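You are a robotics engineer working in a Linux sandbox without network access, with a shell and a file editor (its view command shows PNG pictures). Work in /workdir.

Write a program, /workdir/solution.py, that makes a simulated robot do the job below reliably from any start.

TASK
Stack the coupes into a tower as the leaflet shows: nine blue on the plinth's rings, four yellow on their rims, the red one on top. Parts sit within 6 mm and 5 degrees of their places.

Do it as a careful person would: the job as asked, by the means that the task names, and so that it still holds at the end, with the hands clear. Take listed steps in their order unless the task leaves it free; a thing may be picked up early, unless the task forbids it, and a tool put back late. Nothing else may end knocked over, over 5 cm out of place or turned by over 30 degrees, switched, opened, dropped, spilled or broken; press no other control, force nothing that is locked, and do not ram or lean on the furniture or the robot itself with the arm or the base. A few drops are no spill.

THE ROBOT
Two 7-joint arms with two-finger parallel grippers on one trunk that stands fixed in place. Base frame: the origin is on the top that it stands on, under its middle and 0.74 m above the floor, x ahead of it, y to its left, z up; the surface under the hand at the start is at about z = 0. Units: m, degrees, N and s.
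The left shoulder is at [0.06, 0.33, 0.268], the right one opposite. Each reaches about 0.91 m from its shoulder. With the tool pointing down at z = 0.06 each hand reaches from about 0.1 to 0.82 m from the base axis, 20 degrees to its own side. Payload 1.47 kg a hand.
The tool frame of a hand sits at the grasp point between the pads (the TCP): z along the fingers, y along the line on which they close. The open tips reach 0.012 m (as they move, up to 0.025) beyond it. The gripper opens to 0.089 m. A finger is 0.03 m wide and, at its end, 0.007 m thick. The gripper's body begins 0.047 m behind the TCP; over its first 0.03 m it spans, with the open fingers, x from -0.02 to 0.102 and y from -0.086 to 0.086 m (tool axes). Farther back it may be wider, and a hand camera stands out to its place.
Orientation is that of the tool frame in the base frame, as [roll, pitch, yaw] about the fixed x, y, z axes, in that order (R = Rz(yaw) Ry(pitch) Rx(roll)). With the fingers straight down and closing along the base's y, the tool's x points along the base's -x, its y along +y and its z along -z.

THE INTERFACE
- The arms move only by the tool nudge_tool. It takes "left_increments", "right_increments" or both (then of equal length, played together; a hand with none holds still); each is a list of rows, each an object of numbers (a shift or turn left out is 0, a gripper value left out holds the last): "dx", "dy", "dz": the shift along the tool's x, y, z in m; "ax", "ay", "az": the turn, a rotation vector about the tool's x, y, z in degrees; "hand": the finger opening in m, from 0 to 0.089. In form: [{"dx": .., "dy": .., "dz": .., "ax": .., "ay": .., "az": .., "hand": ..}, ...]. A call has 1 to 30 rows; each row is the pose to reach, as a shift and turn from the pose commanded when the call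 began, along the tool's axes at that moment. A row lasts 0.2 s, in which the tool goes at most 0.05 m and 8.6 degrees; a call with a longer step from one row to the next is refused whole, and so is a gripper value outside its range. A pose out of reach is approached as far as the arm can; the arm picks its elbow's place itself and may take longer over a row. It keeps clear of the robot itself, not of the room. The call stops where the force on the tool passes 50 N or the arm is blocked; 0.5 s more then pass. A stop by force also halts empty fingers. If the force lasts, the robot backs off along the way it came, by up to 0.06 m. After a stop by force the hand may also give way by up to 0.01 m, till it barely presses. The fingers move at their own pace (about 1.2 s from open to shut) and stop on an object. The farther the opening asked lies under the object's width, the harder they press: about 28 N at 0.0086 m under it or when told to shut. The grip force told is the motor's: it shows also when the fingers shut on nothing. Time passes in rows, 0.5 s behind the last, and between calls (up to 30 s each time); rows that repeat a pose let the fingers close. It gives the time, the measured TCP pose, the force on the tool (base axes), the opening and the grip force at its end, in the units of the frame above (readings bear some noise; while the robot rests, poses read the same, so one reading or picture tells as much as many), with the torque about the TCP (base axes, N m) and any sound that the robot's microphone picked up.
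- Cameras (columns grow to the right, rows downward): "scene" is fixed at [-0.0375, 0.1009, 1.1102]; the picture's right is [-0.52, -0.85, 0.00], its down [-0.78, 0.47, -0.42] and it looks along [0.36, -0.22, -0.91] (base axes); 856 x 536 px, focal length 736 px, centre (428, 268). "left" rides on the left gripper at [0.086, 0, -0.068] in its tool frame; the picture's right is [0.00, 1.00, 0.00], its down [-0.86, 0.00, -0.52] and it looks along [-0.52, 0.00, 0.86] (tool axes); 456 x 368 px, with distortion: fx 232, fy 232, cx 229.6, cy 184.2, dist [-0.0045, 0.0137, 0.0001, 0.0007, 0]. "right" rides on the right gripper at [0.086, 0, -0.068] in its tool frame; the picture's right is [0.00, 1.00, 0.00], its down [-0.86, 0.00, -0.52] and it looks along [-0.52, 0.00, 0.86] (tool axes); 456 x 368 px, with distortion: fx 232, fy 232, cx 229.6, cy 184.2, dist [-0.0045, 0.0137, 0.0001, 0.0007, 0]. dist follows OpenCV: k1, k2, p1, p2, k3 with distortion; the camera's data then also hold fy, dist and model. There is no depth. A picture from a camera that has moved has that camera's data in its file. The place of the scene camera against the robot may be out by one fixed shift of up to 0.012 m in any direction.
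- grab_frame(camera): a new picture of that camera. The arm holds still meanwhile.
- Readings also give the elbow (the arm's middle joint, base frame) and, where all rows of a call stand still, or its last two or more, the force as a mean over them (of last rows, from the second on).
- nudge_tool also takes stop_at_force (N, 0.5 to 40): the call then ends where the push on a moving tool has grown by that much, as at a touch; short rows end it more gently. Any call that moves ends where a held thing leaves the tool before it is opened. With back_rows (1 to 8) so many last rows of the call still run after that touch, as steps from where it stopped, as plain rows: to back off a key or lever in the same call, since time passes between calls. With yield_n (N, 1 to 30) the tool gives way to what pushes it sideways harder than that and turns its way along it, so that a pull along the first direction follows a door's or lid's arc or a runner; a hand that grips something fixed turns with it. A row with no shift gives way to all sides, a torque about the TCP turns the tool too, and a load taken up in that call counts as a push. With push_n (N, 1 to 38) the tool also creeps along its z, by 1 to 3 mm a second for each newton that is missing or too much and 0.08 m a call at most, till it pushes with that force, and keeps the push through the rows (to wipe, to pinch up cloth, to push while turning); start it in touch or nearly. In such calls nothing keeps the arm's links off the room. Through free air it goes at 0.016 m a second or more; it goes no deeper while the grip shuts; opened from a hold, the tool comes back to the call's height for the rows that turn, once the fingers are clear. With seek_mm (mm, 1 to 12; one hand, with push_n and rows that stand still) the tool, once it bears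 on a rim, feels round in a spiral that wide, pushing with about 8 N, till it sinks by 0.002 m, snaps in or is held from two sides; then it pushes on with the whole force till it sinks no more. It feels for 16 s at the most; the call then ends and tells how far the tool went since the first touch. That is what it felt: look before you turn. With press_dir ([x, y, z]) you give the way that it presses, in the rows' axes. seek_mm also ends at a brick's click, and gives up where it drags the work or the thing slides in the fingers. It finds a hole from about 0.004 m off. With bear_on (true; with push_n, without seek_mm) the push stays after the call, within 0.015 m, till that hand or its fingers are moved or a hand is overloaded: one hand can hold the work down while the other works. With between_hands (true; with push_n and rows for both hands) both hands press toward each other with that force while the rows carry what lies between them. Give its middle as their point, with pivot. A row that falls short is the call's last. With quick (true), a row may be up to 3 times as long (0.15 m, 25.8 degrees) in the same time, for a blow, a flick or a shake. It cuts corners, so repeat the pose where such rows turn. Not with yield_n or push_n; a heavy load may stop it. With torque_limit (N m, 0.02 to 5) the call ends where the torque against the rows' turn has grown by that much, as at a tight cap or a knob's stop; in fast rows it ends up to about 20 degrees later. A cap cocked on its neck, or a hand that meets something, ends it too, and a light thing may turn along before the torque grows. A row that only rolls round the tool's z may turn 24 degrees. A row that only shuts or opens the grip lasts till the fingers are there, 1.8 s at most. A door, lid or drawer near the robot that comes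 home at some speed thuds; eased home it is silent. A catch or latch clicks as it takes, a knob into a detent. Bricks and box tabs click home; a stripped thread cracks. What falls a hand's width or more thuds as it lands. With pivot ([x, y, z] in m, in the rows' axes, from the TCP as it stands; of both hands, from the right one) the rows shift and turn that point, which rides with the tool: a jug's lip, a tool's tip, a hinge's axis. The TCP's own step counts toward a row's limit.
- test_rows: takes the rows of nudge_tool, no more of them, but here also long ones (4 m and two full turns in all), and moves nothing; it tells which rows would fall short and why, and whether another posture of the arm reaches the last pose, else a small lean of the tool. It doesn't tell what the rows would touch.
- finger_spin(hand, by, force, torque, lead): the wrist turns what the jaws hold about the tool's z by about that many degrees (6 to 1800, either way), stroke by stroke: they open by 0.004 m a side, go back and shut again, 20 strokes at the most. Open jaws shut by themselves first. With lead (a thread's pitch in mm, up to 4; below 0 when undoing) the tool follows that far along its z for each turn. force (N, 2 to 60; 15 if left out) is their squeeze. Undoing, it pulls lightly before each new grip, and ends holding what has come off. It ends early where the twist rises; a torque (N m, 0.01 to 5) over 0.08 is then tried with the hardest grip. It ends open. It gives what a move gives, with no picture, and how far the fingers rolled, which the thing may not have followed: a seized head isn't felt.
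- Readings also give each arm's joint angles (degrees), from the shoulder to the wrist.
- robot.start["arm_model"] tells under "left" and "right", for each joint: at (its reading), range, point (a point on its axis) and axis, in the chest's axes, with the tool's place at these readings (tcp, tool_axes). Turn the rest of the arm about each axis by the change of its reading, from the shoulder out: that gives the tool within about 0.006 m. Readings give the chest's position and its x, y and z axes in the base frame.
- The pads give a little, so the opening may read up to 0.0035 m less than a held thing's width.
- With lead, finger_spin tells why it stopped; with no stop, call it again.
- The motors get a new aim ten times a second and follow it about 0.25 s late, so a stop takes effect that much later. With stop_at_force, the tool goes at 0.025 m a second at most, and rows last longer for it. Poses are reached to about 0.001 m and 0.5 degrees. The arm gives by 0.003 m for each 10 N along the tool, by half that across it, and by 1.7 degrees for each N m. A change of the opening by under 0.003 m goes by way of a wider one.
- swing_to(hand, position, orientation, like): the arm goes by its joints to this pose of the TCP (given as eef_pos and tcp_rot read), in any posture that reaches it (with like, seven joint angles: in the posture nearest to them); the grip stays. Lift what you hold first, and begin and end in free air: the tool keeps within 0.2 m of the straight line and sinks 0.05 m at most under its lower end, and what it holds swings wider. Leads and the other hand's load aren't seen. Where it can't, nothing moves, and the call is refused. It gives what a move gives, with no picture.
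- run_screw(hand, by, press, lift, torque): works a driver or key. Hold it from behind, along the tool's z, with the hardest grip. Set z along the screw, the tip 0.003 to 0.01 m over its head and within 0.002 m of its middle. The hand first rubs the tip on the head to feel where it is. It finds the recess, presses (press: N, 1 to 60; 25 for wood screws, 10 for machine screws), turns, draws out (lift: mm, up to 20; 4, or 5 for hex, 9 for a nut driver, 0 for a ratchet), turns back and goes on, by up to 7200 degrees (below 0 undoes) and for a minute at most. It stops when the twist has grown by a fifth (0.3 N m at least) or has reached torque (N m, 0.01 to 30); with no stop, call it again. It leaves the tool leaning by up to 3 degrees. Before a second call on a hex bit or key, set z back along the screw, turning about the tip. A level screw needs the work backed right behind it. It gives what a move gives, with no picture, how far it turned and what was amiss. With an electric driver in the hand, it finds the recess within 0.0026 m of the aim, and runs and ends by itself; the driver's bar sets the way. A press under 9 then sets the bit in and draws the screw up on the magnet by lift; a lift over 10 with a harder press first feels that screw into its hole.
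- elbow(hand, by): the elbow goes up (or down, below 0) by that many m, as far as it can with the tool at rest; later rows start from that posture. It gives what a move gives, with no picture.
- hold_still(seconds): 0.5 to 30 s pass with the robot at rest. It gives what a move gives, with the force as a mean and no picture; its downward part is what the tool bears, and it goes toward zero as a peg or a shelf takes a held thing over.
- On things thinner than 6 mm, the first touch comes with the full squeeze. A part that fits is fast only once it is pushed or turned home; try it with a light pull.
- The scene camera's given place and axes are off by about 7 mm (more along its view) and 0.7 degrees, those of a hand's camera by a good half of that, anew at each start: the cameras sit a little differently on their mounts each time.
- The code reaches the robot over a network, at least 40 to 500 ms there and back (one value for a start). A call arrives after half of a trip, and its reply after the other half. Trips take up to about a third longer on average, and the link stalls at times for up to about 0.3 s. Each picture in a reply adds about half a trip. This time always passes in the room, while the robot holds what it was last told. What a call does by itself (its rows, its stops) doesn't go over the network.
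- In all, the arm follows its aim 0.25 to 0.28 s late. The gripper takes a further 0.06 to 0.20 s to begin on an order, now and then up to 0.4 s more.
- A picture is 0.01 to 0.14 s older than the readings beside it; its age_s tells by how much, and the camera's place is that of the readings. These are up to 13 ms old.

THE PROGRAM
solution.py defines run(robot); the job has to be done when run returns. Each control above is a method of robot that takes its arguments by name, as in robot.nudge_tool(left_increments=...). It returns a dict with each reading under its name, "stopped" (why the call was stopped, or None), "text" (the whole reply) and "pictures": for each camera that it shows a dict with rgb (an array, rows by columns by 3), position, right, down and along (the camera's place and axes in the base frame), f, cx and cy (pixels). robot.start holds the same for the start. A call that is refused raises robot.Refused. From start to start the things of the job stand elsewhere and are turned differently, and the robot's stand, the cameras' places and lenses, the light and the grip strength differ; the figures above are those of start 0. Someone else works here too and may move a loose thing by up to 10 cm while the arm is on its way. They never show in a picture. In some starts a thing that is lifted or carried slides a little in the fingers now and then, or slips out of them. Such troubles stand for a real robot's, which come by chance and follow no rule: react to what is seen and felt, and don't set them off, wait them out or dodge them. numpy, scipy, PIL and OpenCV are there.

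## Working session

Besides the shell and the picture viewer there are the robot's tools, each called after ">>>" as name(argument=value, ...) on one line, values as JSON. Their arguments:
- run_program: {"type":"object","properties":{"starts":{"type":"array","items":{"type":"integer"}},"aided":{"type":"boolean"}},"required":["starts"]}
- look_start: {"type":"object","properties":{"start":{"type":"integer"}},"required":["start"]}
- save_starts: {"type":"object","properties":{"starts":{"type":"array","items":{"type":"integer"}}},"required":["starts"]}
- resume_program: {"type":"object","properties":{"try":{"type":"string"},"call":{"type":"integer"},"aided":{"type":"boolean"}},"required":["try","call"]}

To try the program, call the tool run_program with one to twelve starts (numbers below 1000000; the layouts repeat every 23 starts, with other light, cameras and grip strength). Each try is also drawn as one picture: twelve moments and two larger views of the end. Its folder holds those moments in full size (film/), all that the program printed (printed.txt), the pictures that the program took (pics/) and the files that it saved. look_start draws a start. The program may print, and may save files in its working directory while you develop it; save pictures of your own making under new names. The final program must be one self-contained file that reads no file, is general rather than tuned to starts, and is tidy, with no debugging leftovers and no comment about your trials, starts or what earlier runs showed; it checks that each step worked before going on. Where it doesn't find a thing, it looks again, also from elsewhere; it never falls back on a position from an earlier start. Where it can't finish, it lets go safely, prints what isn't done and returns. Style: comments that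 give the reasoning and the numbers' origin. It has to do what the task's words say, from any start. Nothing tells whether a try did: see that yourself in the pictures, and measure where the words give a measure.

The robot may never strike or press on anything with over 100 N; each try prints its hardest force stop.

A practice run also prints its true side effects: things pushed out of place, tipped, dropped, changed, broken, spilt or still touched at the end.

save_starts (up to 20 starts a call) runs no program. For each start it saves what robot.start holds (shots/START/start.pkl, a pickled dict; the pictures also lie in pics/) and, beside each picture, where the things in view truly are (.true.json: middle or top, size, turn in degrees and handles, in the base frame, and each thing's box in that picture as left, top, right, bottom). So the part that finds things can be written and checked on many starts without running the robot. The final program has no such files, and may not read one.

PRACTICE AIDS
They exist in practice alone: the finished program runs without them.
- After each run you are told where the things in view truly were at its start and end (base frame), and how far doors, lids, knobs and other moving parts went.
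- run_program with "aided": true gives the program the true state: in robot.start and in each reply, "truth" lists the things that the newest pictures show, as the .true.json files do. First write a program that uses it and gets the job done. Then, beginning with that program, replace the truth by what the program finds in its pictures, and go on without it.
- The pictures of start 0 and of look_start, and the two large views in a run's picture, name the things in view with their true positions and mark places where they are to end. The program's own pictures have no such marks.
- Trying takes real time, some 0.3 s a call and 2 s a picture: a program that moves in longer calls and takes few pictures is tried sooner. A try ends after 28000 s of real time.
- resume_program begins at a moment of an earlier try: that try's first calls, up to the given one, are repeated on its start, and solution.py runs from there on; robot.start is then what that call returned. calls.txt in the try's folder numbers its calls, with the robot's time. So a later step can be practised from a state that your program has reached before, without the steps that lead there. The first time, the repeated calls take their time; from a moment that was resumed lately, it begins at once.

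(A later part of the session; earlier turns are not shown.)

>>> run_program(starts=[207,354,309,361,382,373,318,338,371,300,396,342], aided=true)

```text
start 207: the program ran to its end; ended at 595 s after 293 calls; force stops 0; side effects: none; picture: runs/027_start207/film.png
truly, at the start (base frame, m): slate plinth middle [0.379, -0.195, 0.006], turned -2.0 degrees; blue coupe middle [0.221, 0.147, 0.039], turned -99.0 degrees; blue coupe middle [0.279, -0.388, 0.039], turned -149.0 degrees; blue coupe middle [0.519, -0.61, 0.039], turned 161.0 degrees; blue coupe middle [0.247, 0.039, 0.039], turned 114.0 degrees; blue coupe middle [0.451, -0.449, 0.039], turned -106.0 degrees; blue coupe middle [0.46, 0.186, 0.039], turned 1.0 degrees; blue coupe middle [0.398, -0.612, 0.039], turned 76.0 degrees; blue coupe middle [0.43, 0.021, 0.039], turned -46.0 degrees; blue coupe middle [0.081, -0.202, 0.039], turned 173.0 degrees; yellow coupe middle [0.112, -0.112, 0.039], turned -83.0 degrees; yellow coupe middle [0.351, 0.187, 0.039], turned -130.0 degrees; yellow coupe middle [0.4, -0.353, 0.039], turned -172.0 degrees; red coupe middle [0.209, -0.226, 0.039], turned -87.0 degrees; leaflet middle [0.608, -0.188, 0.133], turned -90.0 degrees
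truly, at the end (base frame, m): slate plinth middle [0.379, -0.195, 0.006], turned -2.0 degrees; blue coupe middle [0.32, -0.131, 0.051], turned -7.0 degrees; blue coupe middle [0.313, -0.255, 0.051], turned -93.0 degrees; blue coupe middle [0.378, -0.197, 0.051], turned -140.0 degrees; blue coupe middle [0.44, -0.199, 0.051], turned 79.0 degrees; blue coupe middle [0.376, -0.258, 0.051], turned -76.0 degrees; blue coupe middle [0.382, -0.135, 0.051], turned 78.0 degrees; blue coupe middle [0.316, -0.194, 0.051], turned 144.0 degrees; blue coupe middle [0.438, -0.26, 0.051], turned -77.0 degrees; blue coupe middle [0.058, 0.109, 0.027], turned -178.0 degrees; yellow coupe middle [0.112, -0.112, 0.039], turned -83.0 degrees; yellow coupe middle [0.231, -0.531, 0.039], turned -39.0 degrees; yellow coupe middle [0.351, 0.187, 0.039], turned -130.0 degrees; yellow coupe middle [0.4, -0.353, 0.039], turned -172.0 degrees; red coupe middle [0.209, -0.226, 0.039], turned -87.0 degrees
Trouble: the blue coupe slipped out.
Trouble: the blue coupe slipped out.
Not done: blue at [1.0, 1.0], yellow at [-0.5, -0.5], yellow at [-0.5, 0.5], yellow at [0.5, -0.5], yellow at [0.5, 0.5], red at [0.0, 0.0].

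start 354: the program ran to its end; ended at 539 s after 355 calls; force stops 0; side effects: none; picture: runs/027_start354/film.png
truly, at the start (base frame, m): slate plinth middle [0.295, 0.0, 0.006], turned -90.0 degrees; blue coupe middle [0.228, 0.168, 0.039], turned -94.0 degrees; blue coupe middle [0.46, -0.031, 0.039], turned -175.0 degrees; blue coupe middle [0.369, -0.393, 0.039], turned 92.0 degrees; blue coupe middle [0.239, 0.257, 0.039], turned 128.0 degrees; blue coupe middle [0.491, -0.327, 0.039], turned 135.0 degrees; blue coupe middle [0.286, 0.43, 0.039], turned -150.0 degrees; blue coupe middle [0.157, -0.423, 0.039], turned -26.0 degrees; blue coupe middle [0.426, 0.194, 0.039], turned -73.0 degrees; blue coupe middle [0.209, -0.297, 0.039], turned 64.0 degrees; yellow coupe middle [0.106, 0.214, 0.039], turned -147.0 degrees; yellow coupe middle [0.347, -0.23, 0.039], turned -21.0 degrees; yellow coupe middle [0.317, 0.162, 0.039], turned 35.0 degrees; yellow coupe middle [0.137, -0.043, 0.039], turned 81.0 degrees; red coupe middle [0.396, 0.338, 0.039], turned 82.0 degrees; leaflet middle [0.614, -0.005, 0.133], turned -89.0 degrees
truly, at the end (base frame, m): slate plinth middle [0.295, 0.0, 0.006], turned -90.0 degrees; blue coupe middle [0.233, -0.061, 0.051], turned -94.0 degrees; blue coupe middle [0.233, 0.062, 0.051], turned -151.0 degrees; blue coupe middle [0.357, 0.063, 0.051], turned 150.0 degrees; blue coupe middle [0.356, -0.061, 0.051], turned 86.0 degrees; blue coupe middle [0.295, 0.063, 0.051], turned -165.0 degrees; blue coupe middle [0.294, -0.061, 0.051], turned 125.0 degrees; blue coupe middle [0.233, 0.001, 0.051], turned 78.0 degrees; blue coupe middle [0.294, 0.002, 0.051], turned -113.0 degrees; blue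 coupe middle [0.356, 0.002, 0.051], turned 21.0 degrees; yellow coupe middle [0.327, -0.03, 0.129], turned -140.0 degrees; yellow coupe middle [0.327, 0.032, 0.129], turned 20.0 degrees; yellow coupe middle [0.264, -0.03, 0.129], turned 38.0 degrees; yellow coupe middle [0.265, 0.031, 0.129], turned 6.0 degrees; red coupe middle [0.295, 0.0, 0.207], turned 20.0 degrees
The tower stands.

start 309: the program ran to its end; ended at 487 s after 336 calls; force stops 0; side effects: none; picture: runs/027_start309/film.png
truly, at the start (base frame, m): slate plinth middle [0.345, -0.013, 0.006], turned 92.0 degrees; blue coupe middle [0.331, 0.332, 0.039], turned 4.0 degrees; blue coupe middle [0.044, -0.127, 0.039], turned -15.0 degrees; blue coupe middle [0.378, -0.484, 0.039], turned 157.0 degrees; blue coupe middle [0.369, 0.236, 0.039], turned 132.0 degrees; blue coupe middle [0.384, -0.211, 0.039], turned 14.0 degrees; blue coupe middle [0.215, 0.153, 0.039], turned 60.0 degrees; blue coupe middle [0.277, -0.206, 0.039], turned -76.0 degrees; blue coupe middle [0.522, 0.248, 0.039], turned 92.0 degrees; blue coupe middle [0.198, -0.363, 0.039], turned 150.0 degrees; yellow coupe middle [0.414, 0.147, 0.039], turned 163.0 degrees; yellow coupe middle [0.147, 0.0, 0.039], turned -109.0 degrees; yellow coupe middle [0.485, 0.334, 0.039], turned 61.0 degrees; yellow coupe middle [0.454, -0.381, 0.039], turned -173.0 degrees; red coupe middle [0.23, 0.247, 0.039], turned -180.0 degrees; leaflet middle [0.623, -0.08, 0.133], turned -91.0 degrees
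truly, at the end (base frame, m): slate plinth middle [0.345, -0.013, 0.006], turned 92.0 degrees; blue coupe middle [0.348, -0.075, 0.051], turned -39.0 degrees; blue coupe middle [0.404, 0.053, 0.051], turned -62.0 degrees; blue coupe middle [0.282, -0.014, 0.051], turned -130.0 degrees; blue coupe middle [0.344, -0.012, 0.051], turned 106.0 degrees; blue coupe middle [0.281, 0.047, 0.051], turned 26.0 degrees; blue coupe middle [0.285, -0.077, 0.051], turned 63.0 degrees; blue coupe middle [0.343, 0.051, 0.051], turned -44.0 degrees; blue coupe middle [0.406, -0.01, 0.051], turned 60.0 degrees; blue coupe middle [0.409, -0.072, 0.051], turned 142.0 degrees; yellow coupe middle [0.312, 0.017, 0.129], turned 59.0 degrees; yellow coupe middle [0.315, -0.044, 0.129], turned -91.0 degrees; yellow coupe middle [0.375, 0.02, 0.129], turned 2.0 degrees; yellow coupe middle [0.378, -0.042, 0.129], turned -133.0 degrees; red coupe middle [0.345, -0.012, 0.207], turned 145.0 degrees
The tower stands.

start 361: the program ran to its end; ended at 665 s after 379 calls; force stops 0; side effects: none; picture: runs/027_start361/film.png
truly, at the start (base frame, m): slate plinth middle [0.298, -0.021, 0.006], turned -1.0 degrees; blue coupe middle [0.084, 0.128, 0.039], turned 56.0 degrees; blue coupe middle [0.458, -0.221, 0.039], turned -46.0 degrees; blue coupe middle [0.177, 0.17, 0.039], turned -30.0 degrees; blue coupe middle [0.374, -0.347, 0.039], turned -46.0 degrees; blue coupe middle [0.228, 0.322, 0.039], turned -104.0 degrees; blue coupe middle [0.203, -0.383, 0.039], turned -167.0 degrees; blue coupe middle [0.409, 0.16, 0.039], turned -42.0 degrees; blue coupe middle [0.088, -0.164, 0.039], turned 107.0 degrees; yellow coupe middle [0.28, 0.165, 0.039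], turned -52.0 degrees; yellow coupe middle [0.194, -0.186, 0.039], turned -27.0 degrees; yellow coupe middle [0.358, 0.336, 0.039], turned -117.0 degrees; yellow coupe middle [0.295, -0.248, 0.039], turned -145.0 degrees; red coupe middle [0.526, 0.228, 0.039], turned 87.0 degrees; leaflet middle [0.614, -0.035, 0.133], turned -91.0 degrees
truly, at the end (base frame, m): slate plinth middle [0.298, -0.021, 0.006], turned -1.0 degrees; blue coupe middle [0.297, 0.04, 0.051], turned 149.0 degrees; blue coupe middle [0.357, -0.085, 0.051], turned -38.0 degrees; blue coupe middle [0.234, -0.082, 0.051], turned -48.0 degrees; blue coupe middle [0.359, -0.023, 0.051], turned -47.0 degrees; blue coupe middle [0.233, -0.021, 0.051], turned 16.0 degrees; blue coupe middle [0.359, 0.038, 0.051], turned -42.0 degrees; blue coupe middle [0.295, -0.083, 0.051], turned -88.0 degrees; blue coupe middle [0.296, -0.023, 0.051], turned 12.0 degrees; blue coupe middle [0.236, 0.042, 0.051], turned 87.0 degrees; yellow coupe middle [0.265, -0.053, 0.129], turned -77.0 degrees; yellow coupe middle [0.328, 0.009, 0.129], turned -1.0 degrees; yellow coupe middle [0.328, -0.054, 0.129], turned -180.0 degrees; yellow coupe middle [0.267, 0.011, 0.129], turned -121.0 degrees; red coupe middle [0.297, -0.021, 0.207], turned 2.0 degrees
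The tower stands.

start 382: the program ran to its end; ended at 596 s after 396 calls; force stops 0; side effects: none; picture: runs/027_start382/film.png
truly, at the start (base frame, m): slate plinth middle [0.338, -0.103, 0.006], turned -77.0 degrees; blue coupe middle [0.322, 0.073, 0.039], turned -178.0 degrees; blue coupe middle [0.168, -0.293, 0.039], turned 166.0 degrees; blue coupe middle [0.212, -0.474, 0.039], turned -82.0 degrees; blue coupe middle [0.334, 0.336, 0.039], turned 162.0 degrees; blue coupe middle [0.334, -0.469, 0.039], turned 165.0 degrees; blue coupe middle [0.13, 0.112, 0.039], turned 139.0 degrees; blue coupe middle [0.507, -0.38, 0.039], turned -111.0 degrees; blue coupe middle [0.433, 0.104, 0.039], turned 104.0 degrees; blue coupe middle [0.316, -0.345, 0.039], turned 9.0 degrees; yellow coupe middle [0.42, 0.276, 0.039], turned 95.0 degrees; yellow coupe middle [0.088, -0.139, 0.039], turned -37.0 degrees; yellow coupe middle [0.22, 0.164, 0.039], turned 171.0 degrees; yellow coupe middle [0.44, -0.538, 0.039], turned -74.0 degrees; red coupe middle [0.164, 0.266, 0.039], turned 44.0 degrees; leaflet middle [0.619, -0.087, 0.133], turned -89.0 degrees
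truly, at the end (base frame, m): slate plinth middle [0.338, -0.103, 0.006], turned -77.0 degrees; blue coupe middle [0.263, -0.056, 0.051], turned 180.0 degrees; blue coupe middle [0.384, -0.028, 0.051], turned 142.0 degrees; blue coupe middle [0.414, -0.148, 0.051], turned -11.0 degrees; blue coupe middle [0.322, -0.041, 0.051], turned 113.0 degrees; blue coupe middle [0.352, -0.162, 0.051], turned -139.0 degrees; blue coupe middle [0.292, -0.177, 0.051], turned 157.0 degrees; blue coupe middle [0.398, -0.087, 0.051], turned -60.0 degrees; blue coupe middle [0.277, -0.117, 0.051], turned 73.0 degrees; blue coupe middle [0.338, -0.102, 0.051], turned 55.0 degrees; yellow coupe middle [0.36, -0.065, 0.129], turned 57.0 degrees; yellow coupe middle [0.375, -0.125, 0.129], turned -102.0 degrees; yellow coupe middle [0.315, -0.141, 0.129], turned 166.0 degrees; yellow coupe middle [0.301, -0.08, 0.129], turned -3.0 degrees; red coupe middle [0.338, -0.103, 0.207], turned 43.0 degrees
The tower stands.

start 373: the program ran to its end; ended at 587 s after 380 calls; force stops 0; side effects: none; picture: runs/027_start373/film.png
truly, at the start (base frame, m): slate plinth middle [0.205, 0.142, 0.006], turned -169.0 degrees; blue coupe middle [0.269, 0.327, 0.039], turned -43.0 degrees; blue coupe middle [0.424, 0.047, 0.039], turned 61.0 degrees; blue coupe middle [0.357, -0.284, 0.039], turned 92.0 degrees; blue coupe middle [0.498, 0.379, 0.039], turned 165.0 degrees; blue coupe middle [0.376, -0.189, 0.039], turned -173.0 degrees; blue coupe middle [0.392, 0.332, 0.039], turned -113.0 degrees; blue coupe middle [0.355, -0.074, 0.039], turned 9.0 degrees; blue coupe middle [0.449, 0.215, 0.039], turned -117.0 degrees; blue coupe middle [0.112, -0.146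, 0.039], turned -158.0 degrees; yellow coupe middle [0.316, 0.436, 0.039], turned 21.0 degrees; yellow coupe middle [0.235, -0.239, 0.039], turned 81.0 degrees; yellow coupe middle [0.492, 0.492, 0.039], turned -95.0 degrees; yellow coupe middle [0.242, -0.156, 0.039], turned -6.0 degrees; leaflet middle [0.617, 0.095, 0.133], turned -90.0 degrees
truly, at the end (base frame, m): slate plinth middle [0.205, 0.142, 0.006], turned -169.0 degrees; blue coupe middle [0.144, 0.129, 0.051], turned -91.0 degrees; blue coupe middle [0.156, 0.069, 0.051], turned 36.0 degrees; blue coupe middle [0.253, 0.216, 0.051], turned 155.0 degrees; blue coupe middle [0.266, 0.154, 0.051], turned 109.0 degrees; blue coupe middle [0.191, 0.205, 0.051], turned -125.0 degrees; blue coupe middle [0.217, 0.082, 0.051], turned -163.0 degrees; blue coupe middle [0.131, 0.191, 0.051], turned 40.0 degrees; blue coupe middle [0.205, 0.142, 0.051], turned -150.0 degrees; blue coupe middle [0.277, 0.094, 0.051], turned 117.0 degrees; yellow coupe middle [0.168, 0.165, 0.129], turned -65.0 degrees; yellow coupe middle [0.241, 0.118, 0.129], turned 105.0 degrees; yellow coupe middle [0.181, 0.105, 0.129], turned -180.0 degrees; yellow coupe middle [0.228, 0.179, 0.129], turned -84.0 degrees; red coupe middle [0.206, 0.141, 0.207], turned -37.0 degrees
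The tower stands.

start 318: the program ran to its end; ended at 785 s after 460 calls; force stops 0; side effects: none; picture: runs/027_start318/film.png
truly, at the start (base frame, m): slate plinth middle [0.219, 0.028, 0.006], turned -94.0 degrees; blue coupe middle [0.205, 0.338, 0.039], turned -129.0 degrees; blue coupe middle [0.362, -0.289, 0.039], turned -129.0 degrees; blue coupe middle [0.508, 0.275, 0.039], turned -143.0 degrees; blue coupe middle [0.183, -0.183, 0.039], turned 150.0 degrees; blue coupe middle [0.377, 0.325, 0.039], turned 16.0 degrees; blue coupe middle [0.33, -0.462, 0.039], turned -17.0 degrees; blue coupe middle [0.37, -0.172, 0.039], turned 100.0 degrees; blue coupe middle [0.207, -0.28, 0.039], turned 44.0 degrees; yellow coupe middle [0.141, 0.22, 0.039], turned 129.0 degrees; yellow coupe middle [0.429, -0.515, 0.039], turned 27.0 degrees; yellow coupe middle [0.296, 0.228, 0.039], turned 50.0 degrees; yellow coupe middle [0.219, -0.381, 0.039], turned 159.0 degrees; red coupe middle [0.457, -0.067, 0.039], turned 44.0 degrees; leaflet middle [0.621, -0.154, 0.133], turned -90.0 degrees
truly, at the end (base frame, m): slate plinth middle [0.219, 0.028, 0.006], turned -94.0 degrees; blue coupe middle [0.284, 0.085, 0.051], turned -105.0 degrees; blue coupe middle [0.214, -0.034, 0.051], turned -8.0 degrees; blue coupe middle [0.157, 0.032, 0.051], turned -51.0 degrees; blue coupe middle [0.217, 0.027, 0.051], turned 160.0 degrees; blue coupe middle [0.279, 0.023, 0.051], turned 164.0 degrees; blue coupe middle [0.276, -0.038, 0.051], turned 58.0 degrees; blue coupe middle [0.161, 0.094, 0.051], turned 90.0 degrees; blue coupe middle [0.153, -0.03, 0.051], turned 146.0 degrees; blue coupe middle [0.221, 0.09, 0.051], turned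 72.0 degrees; yellow coupe middle [0.251, 0.057, 0.129], turned 122.0 degrees; yellow coupe middle [0.189, 0.061, 0.129], turned 126.0 degrees; yellow coupe middle [0.247, -0.005, 0.129], turned 115.0 degrees; yellow coupe middle [0.186, -0.002, 0.129], turned 136.0 degrees; red coupe middle [0.218, 0.029, 0.207], turned 14.0 degrees
Trouble: the yellow coupe slipped out.
The tower stands.

start 338: the program ran to its end; ended at 1230 s after 628 calls; force stops 0; side effects: none; picture: runs/027_start338/film.png
truly, at the start (base frame, m): slate plinth middle [0.298, -0.021, 0.006], turned -1.0 degrees; blue coupe middle [0.084, 0.128, 0.039], turned 56.0 degrees; blue coupe middle [0.393, -0.513, 0.039], turned -111.0 degrees; blue coupe middle [0.458, -0.221, 0.039], turned -46.0 degrees; blue coupe middle [0.177, 0.17, 0.039], turned -30.0 degrees; blue coupe middle [0.374, -0.347, 0.039], turned -46.0 degrees; blue coupe middle [0.228, 0.322, 0.039], turned -104.0 degrees; blue coupe middle [0.203, -0.383, 0.039], turned -167.0 degrees; blue coupe middle [0.409, 0.16, 0.039], turned -42.0 degrees; blue coupe middle [0.088, -0.164, 0.039], turned 107.0 degrees; yellow coupe middle [0.28, 0.165, 0.039], turned -52.0 degrees; yellow coupe middle [0.194, -0.186, 0.039], turned -27.0 degrees; yellow coupe middle [0.358, 0.336, 0.039], turned -117.0 degrees; yellow coupe middle [0.295, -0.248, 0.039], turned -145.0 degrees; red coupe middle [0.526, 0.228, 0.039], turned 87.0 degrees; leaflet middle [0.614, -0.035, 0.133], turned -91.0 degrees
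truly, at the end (base frame, m): slate plinth middle [0.298, -0.021, 0.006], turned -1.0 degrees; blue coupe middle [0.298, 0.04, 0.051], turned 148.0 degrees; blue coupe middle [0.296, -0.022, 0.051], turned -38.0 degrees; blue coupe middle [0.234, -0.082, 0.051], turned 5.0 degrees; blue coupe middle [0.36, 0.038, 0.051], turned -105.0 degrees; blue coupe middle [0.236, 0.04, 0.051], turned 21.0 degrees; blue coupe middle [0.359, -0.023, 0.051], turned -42.0 degrees; blue coupe middle [0.357, -0.085, 0.051], turned -147.0 degrees; blue coupe middle [0.296, -0.083, 0.051], turned 148.0 degrees; blue coupe middle [0.234, -0.02, 0.051], turned 129.0 degrees; yellow coupe middle [0.329, -0.053, 0.129], turned 13.0 degrees; yellow coupe middle [0.331, 0.008, 0.129], turned -12.0 degrees; yellow coupe middle [0.267, 0.011, 0.129], turned -180.0 degrees; yellow coupe middle [0.267, -0.053, 0.129], turned -116.0 degrees; red coupe middle [0.298, -0.021, 0.207], turned 8.0 degrees
Trouble: another coupe is not where it was seen.
Trouble: the blue coupe slipped out.
Trouble: the right hand has no way to the blue coupe.
Trouble: the blue coupe slipped out.
The tower stands.

start 371: the program ran to its end; ended at 654 s after 395 calls; force stops 0; side effects: none; picture: runs/027_start371/film.png
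truly, at the start (base frame, m): slate plinth middle [0.223, -0.096, 0.006], turned -78.0 degrees; blue coupe middle [0.389, 0.161, 0.039], turned -10.0 degrees; blue coupe middle [0.423, -0.151, 0.039], turned -73.0 degrees; blue coupe middle [0.572, -0.347, 0.039], turned 170.0 degrees; blue coupe middle [0.231, 0.098, 0.039], turned -52.0 degrees; blue coupe middle [0.213, -0.322, 0.039], turned 125.0 degrees; blue coupe middle [0.282, 0.259, 0.039], turned 60.0 degrees; blue coupe middle [0.308, -0.29, 0.039], turned 119.0 degrees; blue coupe middle [0.417, -0.029, 0.039], turned -70.0 degrees; blue coupe middle [0.388, -0.515, 0.039], turned -130.0 degrees; yellow coupe middle [0.141, 0.154, 0.039], turned 15.0 degrees; yellow coupe middle [0.412, -0.387, 0.039], turned -6.0 degrees; yellow coupe middle [0.483, 0.244, 0.039], turned 164.0 degrees; yellow coupe middle [0.161, -0.435, 0.039], turned 26.0 degrees; red coupe middle [0.391, 0.258, 0.039], turned 133.0 degrees; leaflet middle [0.593, -0.07, 0.133], turned -84.0 degrees
truly, at the end (base frame, m): slate plinth middle [0.223, -0.096, 0.006], turned -78.0 degrees; blue coupe middle [0.284, -0.083, 0.051], turned -47.0 degrees; blue coupe middle [0.236, -0.158, 0.051], turned -56.0 degrees; blue coupe middle [0.162, -0.11, 0.051], turned -41.0 degrees; blue coupe middle [0.222, -0.096, 0.051], turned 60.0 degrees; blue coupe middle [0.269, -0.022, 0.051], turned 170.0 degrees; blue coupe middle [0.209, -0.036, 0.051], turned 14.0 degrees; blue coupe middle [0.297, -0.143, 0.051], turned 152.0 degrees; blue coupe middle [0.175, -0.17, 0.051], turned -52.0 degrees; blue coupe middle [0.15, -0.05, 0.051], turned -29.0 degrees; yellow coupe middle [0.246, -0.059, 0.129], turned 21.0 degrees; yellow coupe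 middle [0.199, -0.132, 0.129], turned 45.0 degrees; yellow coupe middle [0.186, -0.072, 0.129], turned -127.0 degrees; yellow coupe middle [0.26, -0.121, 0.129], turned 110.0 degrees; red coupe middle [0.223, -0.096, 0.207], turned -171.0 degrees
The tower stands.

start 300: the program ran to its end; ended at 762 s after 393 calls; force stops 0; side effects: none; picture: runs/027_start300/film.png
truly, at the start (base frame, m): slate plinth middle [0.254, -0.153, 0.006], turned 84.0 degrees; blue coupe middle [0.324, 0.057, 0.039], turned -152.0 degrees; blue coupe middle [0.254, -0.361, 0.039], turned 116.0 degrees; blue coupe middle [0.435, -0.676, 0.039], turned -54.0 degrees; blue coupe middle [0.153, 0.179, 0.039], turned -118.0 degrees; blue coupe middle [0.407, -0.478, 0.039], turned -48.0 degrees; blue coupe middle [0.345, 0.16, 0.039], turned 28.0 degrees; blue coupe middle [0.533, -0.539, 0.039], turned -29.0 degrees; blue coupe middle [0.444, -0.032, 0.039], turned -67.0 degrees; blue coupe middle [0.155, -0.487, 0.039], turned 9.0 degrees; yellow coupe middle [0.181, 0.045, 0.039], turned 25.0 degrees; yellow coupe middle [0.264, -0.602, 0.039], turned 122.0 degrees; yellow coupe middle [0.595, 0.108, 0.039], turned 73.0 degrees; yellow coupe middle [0.321, -0.45, 0.039], turned -88.0 degrees; red coupe middle [0.444, -0.135, 0.039], turned -62.0 degrees; leaflet middle [0.609, -0.217, 0.133], turned -91.0 degrees
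truly, at the end (base frame, m): slate plinth middle [0.254, -0.153, 0.006], turned 84.0 degrees; blue coupe middle [0.186, -0.209, 0.051], turned -67.0 degrees; blue coupe middle [0.32, -0.098, 0.051], turned 164.0 degrees; blue coupe middle [0.258, -0.093, 0.051], turned 27.0 degrees; blue coupe middle [0.312, -0.159, 0.051], turned -68.0 degrees; blue coupe middle [0.197, -0.086, 0.051], turned 29.0 degrees; blue coupe middle [0.247, -0.216, 0.051], turned -22.0 degrees; blue coupe middle [0.252, -0.153, 0.051], turned 50.0 degrees; blue coupe middle [0.31, -0.222, 0.051], turned -90.0 degrees; blue coupe middle [0.191, -0.147, 0.051], turned 0.0 degrees; yellow coupe middle [0.224, -0.119, 0.129], turned -8.0 degrees; yellow coupe middle [0.279, -0.186, 0.129], turned -145.0 degrees; yellow coupe middle [0.286, -0.126, 0.129], turned 27.0 degrees; yellow coupe middle [0.219, -0.179, 0.129], turned -24.0 degrees; red coupe middle [0.253, -0.153, 0.207], turned -50.0 degrees
The tower stands.

start 396: the program ran to its end; ended at 704 s after 389 calls; force stops 0; side effects: none; picture: runs/027_start396/film.png
truly, at the start (base frame, m): slate plinth middle [0.205, 0.142, 0.006], turned -169.0 degrees; blue coupe middle [0.269, 0.327, 0.039], turned -43.0 degrees; blue coupe middle [0.424, 0.047, 0.039], turned 61.0 degrees; blue coupe middle [0.357, -0.284, 0.039], turned 92.0 degrees; blue coupe middle [0.498, 0.379, 0.039], turned 165.0 degrees; blue coupe middle [0.376, -0.189, 0.039], turned -173.0 degrees; blue coupe middle [0.392, 0.332, 0.039], turned -113.0 degrees; blue coupe middle [0.355, -0.074, 0.039], turned 9.0 degrees; blue coupe middle [0.449, 0.215, 0.039], turned -117.0 degrees; blue coupe middle [0.112, -0.146, 0.039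], turned -158.0 degrees; yellow coupe middle [0.316, 0.436, 0.039], turned 21.0 degrees; yellow coupe middle [0.235, -0.239, 0.039], turned 81.0 degrees; yellow coupe middle [0.492, 0.492, 0.039], turned -95.0 degrees; yellow coupe middle [0.242, -0.156, 0.039], turned -6.0 degrees; red coupe middle [0.172, 0.385, 0.039], turned 69.0 degrees; leaflet middle [0.617, 0.095, 0.133], turned -90.0 degrees
truly, at the end (base frame, m): slate plinth middle [0.205, 0.142, 0.006], turned -169.0 degrees; blue coupe middle [0.144, 0.129, 0.051], turned -90.0 degrees; blue coupe middle [0.156, 0.069, 0.051], turned 36.0 degrees; blue coupe middle [0.253, 0.215, 0.051], turned 155.0 degrees; blue coupe middle [0.265, 0.154, 0.051], turned 110.0 degrees; blue coupe middle [0.192, 0.203, 0.051], turned -125.0 degrees; blue coupe middle [0.215, 0.081, 0.051], turned -163.0 degrees; blue coupe middle [0.133, 0.191, 0.051], turned 40.0 degrees; blue coupe middle [0.203, 0.144, 0.051], turned -135.0 degrees; blue coupe middle [0.276, 0.094, 0.051], turned 117.0 degrees; yellow coupe middle [0.167, 0.166, 0.129], turned -65.0 degrees; yellow coupe middle [0.241, 0.117, 0.129], turned 120.0 degrees; yellow coupe middle [0.181, 0.106, 0.129], turned -179.0 degrees; yellow coupe middle [0.23, 0.179, 0.129], turned -83.0 degrees; red coupe middle [0.205, 0.142, 0.207], turned -19.0 degrees
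The tower stands.

start 342: the program ran to its end; ended at 639 s after 370 calls; force stops 0; side effects: none; picture: runs/027_start342/film.png
truly, at the start (base frame, m): slate plinth middle [0.201, 0.059, 0.006], turned -104.0 degrees; blue coupe middle [0.303, 0.362, 0.039], turned 147.0 degrees; blue coupe middle [0.252, -0.137, 0.039], turned -16.0 degrees; blue coupe middle [0.159, 0.515, 0.039], turned 176.0 degrees; blue coupe middle [0.434, 0.055, 0.039], turned -138.0 degrees; blue coupe middle [0.317, 0.48, 0.039], turned -52.0 degrees; blue coupe middle [0.45, -0.184, 0.039], turned -138.0 degrees; blue coupe middle [0.501, 0.386, 0.039], turned -163.0 degrees; blue coupe middle [0.342, -0.13, 0.039], turned 112.0 degrees; yellow coupe middle [0.463, 0.476, 0.039], turned 18.0 degrees; yellow coupe middle [0.548, -0.275, 0.039], turned -169.0 degrees; yellow coupe middle [0.243, 0.253, 0.039], turned 81.0 degrees; yellow coupe middle [0.215, -0.259, 0.039], turned -167.0 degrees; red coupe middle [0.437, 0.177, 0.039], turned -42.0 degrees; leaflet middle [0.607, 0.095, 0.133], turned -91.0 degrees
truly, at the end (base frame, m): slate plinth middle [0.201, 0.059, 0.006], turned -104.0 degrees; blue coupe middle [0.247, -0.017, 0.051], turned 161.0 degrees; blue coupe middle [0.139, 0.073, 0.051], turned 14.0 degrees; blue coupe middle [0.124, 0.013, 0.051], turned 27.0 degrees; blue coupe middle [0.276, 0.103, 0.051], turned 69.0 degrees; blue coupe middle [0.2, 0.057, 0.051], turned -104.0 degrees; blue coupe middle [0.261, 0.042, 0.051], turned -141.0 degrees; blue coupe middle [0.185, -0.001, 0.051], turned -83.0 degrees; blue coupe middle [0.216, 0.118, 0.051], turned 132.0 degrees; blue coupe middle [0.154, 0.133, 0.051], turned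 157.0 degrees; yellow coupe middle [0.163, 0.036, 0.129], turned -75.0 degrees; yellow coupe middle [0.176, 0.096, 0.129], turned -115.0 degrees; yellow coupe middle [0.222, 0.019, 0.129], turned 84.0 degrees; yellow coupe middle [0.238, 0.08, 0.129], turned -136.0 degrees; red coupe middle [0.203, 0.058, 0.207], turned -101.0 degrees
The tower stands.
```

```bash
cd /workdir/runs; grep -v '  no \|held \|  down\|cal \|home\|  tower \|room:\|stray fits\|new ' 027_start207/dbg.txt | cut -c1-200 | tail -n +6; grep '  no ' 027_start207/dbg.txt | tail -8 | cut -c1-220; echo; cat /tmp/mock/la/*.txt | grep RESULT | awk '{print $4}' | sort | uniq -c;  cat /tmp/mock/la/*.txt | grep RESULT | grep BAD | cut -c1-220; cat /tmp/mock/la/*.txt | grep RESULT | awk '{print $6}' | sort -n | uniq -c
```

```text
[53] pick right blue [ 0.0806 -0.2029  0.    ] moved [ 1.2 -0.9  0. ] gap 0.0541 28.0 twist 15 pitch 20.0
[56] TROUBLE the blue coupe slipped out [  0.215  -0.107   0.123 179.9    20.1    12.7  ] 
[60]   hint [ 0.215 -0.107] ['blue']
[66]   stray blue [ 0.1728 -0.0515  0.0248] 85 118
[66] searched; missing [] 14
[73] pick right blue [ 0.1918 -0.0868  0.0217] moved [ 0.6 -1.1  0. ] gap 0.0551 28.3 twist 45 pitch 20.0
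[75] TROUBLE the blue coupe slipped out [  0.13    0.029   0.187 179.9    20.1   117.9  ] 
[78]   hint [0.13  0.029] ['blue']
[84]   stray blue [0.057  0.1068 0.0232] 87 51
[84] searched; missing [] 14
[91] pick right yellow [ 0.1515 -0.4407  0.    ] moved [-0.6  0.4  0. ] gap 0.0551 27.7 twist 0 pitch 20.0
[101] None: off by [ 0.  -0.6  0. ] mm 0.9 right 188.1 [ 0.23 -0.53  0.  ]
[108] pick right blue [ 0.2789 -0.3879  0.    ] moved [-0.  -1.3  0. ] gap 0.054 28.2 twist 0 pitch 0.0
[112]   plinth 142 [ 0.4 -0.   0.1  0.6]
[119] blue at [-1.0, -1.0]: off by [-0.9 -0.8 -0. ] mm 0.74 right 219.5 [ 0.3143 -0.2549  0.012 ]
[126] pick right blue [ 0.4506 -0.4498  0.    ] moved [-1.8  1.4  0. ] gap 0.0554 27.9 twist 30 pitch 0.0
[137] blue at [0.0, -1.0]: off by [-0.2 -1.5 -0. ] mm 0.65 right 249.0 [ 0.3763 -0.2576  0.012 ]
[144] pick right blue [0.4295 0.0206 0.    ] moved [-0.6 -0.8  0. ] gap 0.0556 28.3 twist 30 pitch 0.0
[155] blue at [1.0, -1.0]: off by [-0.3 -0.7 -0. ] mm 0.69 right 278.6 [ 0.4382 -0.2603  0.012 ]
[162] pick right blue [ 0.3968 -0.6124  0.    ] moved [-0.3  1.1  0. ] gap 0.0552 28.0 twist 15 pitch 0.0
[173] blue at [-1.0, 0.0]: off by [-1.  -0.9 -0. ] mm 0.76 right 315.7 [ 0.317 -0.193  0.012]
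[178] pick right blue [ 0.5184 -0.6105  0.    ] moved [-0.7  0.6  0. ] gap 0.0555 28.3 twist 15 pitch 0.0
[189] blue at [0.0, 0.0]: off by [-1.1 -1.4 -0. ] mm 0.78 right 350.7 [ 0.379  -0.1957  0.012 ]
[196] pick right blue [0.2472 0.0383 0.    ] moved [-0.1 -0.3  0. ] gap 0.0554 28.2 twist 15 pitch 0.0
[207] blue at [1.0, 0.0]: off by [-1.1 -0.4 -0. ] mm 0.78 right 387.3 [ 0.4409 -0.1984  0.012 ]
[215] pick left blue [0.2201 0.1459 0.    ] moved [-0.9  0.2  0. ] gap 0.0548 27.7 twist 0 pitch 0.0
[228] blue at [-1.0, 1.0]: off by [-1.1  0.1 -0. ] mm 0.7 left 431.0 [ 0.3197 -0.1311  0.012 ]
[235] pick left blue [0.4593 0.1858 0.    ] moved [-1.7  1.1  0. ] gap 0.0555 28.2 twist -15 pitch 20.0
[245] None: off by [-0.4 -0.7  0. ] mm 0.88 left 473.1 [0.44 0.13 0.  ]
[253] pick left blue [0.4399 0.1291 0.    ] moved [ 0.3 -0.3  0. ] gap 0.0551 28.4 twist 0 pitch 0.0
[253]   DETOUR left 4 True
[268] blue at [0.0, 1.0]: off by [-0.6 -1.1 -0. ] mm 0.81 left 514.8 [ 0.3817 -0.1338  0.012 ]
[268] IMPASSE 1 [('yellow', array([ 0.112, -0.113,  0.   ]), 0), ('blue', array([0.033, 0.076, 0.021]), 87), ('red', array([ 0.209, -0.226,  0.   ]), 0), ('yellow', array([ 0.23 , -0.531,  0.   ]), 0)
[274]   hint [0.057 0.107] ['blue']
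[280]   stray blue [0.0568 0.1069 0.0265] 91 52
[280] searched; missing [] 6
[280] IMPASSE 2 [('yellow', array([ 0.112, -0.113,  0.   ]), 0), ('red', array([ 0.209, -0.226,  0.   ]), 0), ('yellow', array([ 0.23 , -0.531,  0.   ]), 0), ('yellow', array([ 0.4  , -0.354,  0.   ])
[284]   hint [0.057 0.107] ['blue']
[290]   stray blue [0.0569 0.1089 0.0227] 85 51
[290] searched; missing [] 6
[290] IMPASSE 3 [('yellow', array([ 0.112, -0.113,  0.   ]), 0), ('red', array([ 0.209, -0.226,  0.   ]), 0), ('yellow', array([ 0.23 , -0.531,  0.   ]), 0), ('yellow', array([ 0.4  , -0.354,  0.   ])
[290]   no fetch right [0.032 0.079 0.02 ] -17 -20 -> [0.2   0.04  0.028] -36 no last [-0.007  0.239  0.032  0.066  0.071] [  0.36  -0.24   0.29 180.04  -9.97   5.35]
[290]   no fetch right [0.032 0.079 0.02 ] -17 -20 -> [0.2   0.04  0.028] 3 no last [-0.007  0.239  0.032  0.066  0.071] [  0.36  -0.24   0.29 180.04  -9.97   5.35]
[290]   no fetch right [0.032 0.079 0.02 ] -17 -20 -> [0.2   0.04  0.028] 41 no last [-0.007  0.239  0.032  0.066  0.071] [  0.36  -0.24   0.29 180.04  -9.97   5.35]
[290]   no fetch right [0.032 0.079 0.02 ] -17 -20 -> [0.2   0.04  0.028] -80 no last [-0.007  0.239  0.032  0.066  0.071] [  0.36  -0.24   0.29 180.04  -9.97   5.35]
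[290]   no fetch right [0.032 0.079 0.02 ] -57 -20 -> [0.2   0.04  0.028] -41 no last [-0.004  0.238  0.021  0.07   0.049] [  0.36  -0.23   0.29 180.04  -9.62 -15.05]
[290]   no fetch right [0.032 0.079 0.02 ] -57 -20 -> [0.2   0.04  0.028] -81 no last [-0.004  0.238  0.021  0.07   0.049] [  0.36  -0.23   0.29 180.04  -9.62 -15.05]
[290]   no fetch right [0.032 0.079 0.02 ] -57 -20 -> [0.2   0.04  0.028] -3 no last [-0.004  0.238  0.021  0.07   0.049] [  0.36  -0.23   0.29 180.04  -9.62 -15.05]
[290]   no fetch right [0.032 0.079 0.02 ] -57 -20 -> [0.2   0.04  0.028] -125 no last [-0.004  0.238  0.021  0.07   0.049] [  0.36  -0.23   0.29 180.04  -9.62 -15.05]

     10 BAD
     97 OK
RESULT 100 48 BAD carries 16 imp 0 {} [] cpu 28
RESULT 17 46 BAD carries 18 imp 0 {} ['held rams support'] cpu 44
RESULT 34 3 BAD carries 15 imp 0 {} [] cpu 35
RESULT 56 23 BAD carries 18 imp 0 {} ['held rams support'] cpu 44
RESULT 60 10 BAD carries 5 imp 0 {'at': array([0.327, 0.189, 0.026]), 'head': 2, 'c0': 5, 'tower': 4, 'ok': True} ['held hits something at [  0.37    0.241 '] cpu 26
RESULT 68 30 BAD carries 12 imp 1 {'at': array([0.48 , 0.081, 0.026]), 'head': 14, 'c0': 7, 'tower': 4, 'ok': True} ['wall right -0.007', 'wall right -0.011', 'wall right -0.005'] cpu 79
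RESULT 7 59 BAD carries 14 imp 6 {'at': array([ 0.405, -0.233,  0.026]), 'head': 3, 'c0': 9, 'tower': 6} [] cpu 78
RESULT 76 35 BAD carries 16 imp 0 {} [] cpu 35
RESULT 81 3 BAD carries 15 imp 0 {} [] cpu 31
RESULT 87 38 BAD carries 16 imp 0 {} [] cpu 32
     43 1
     16 2
     16 3
      7 4
      8 5
      3 6
      1 7
      2 9
      2 11
      1 12
      1 14
      2 15
      3 16
      2 18
```

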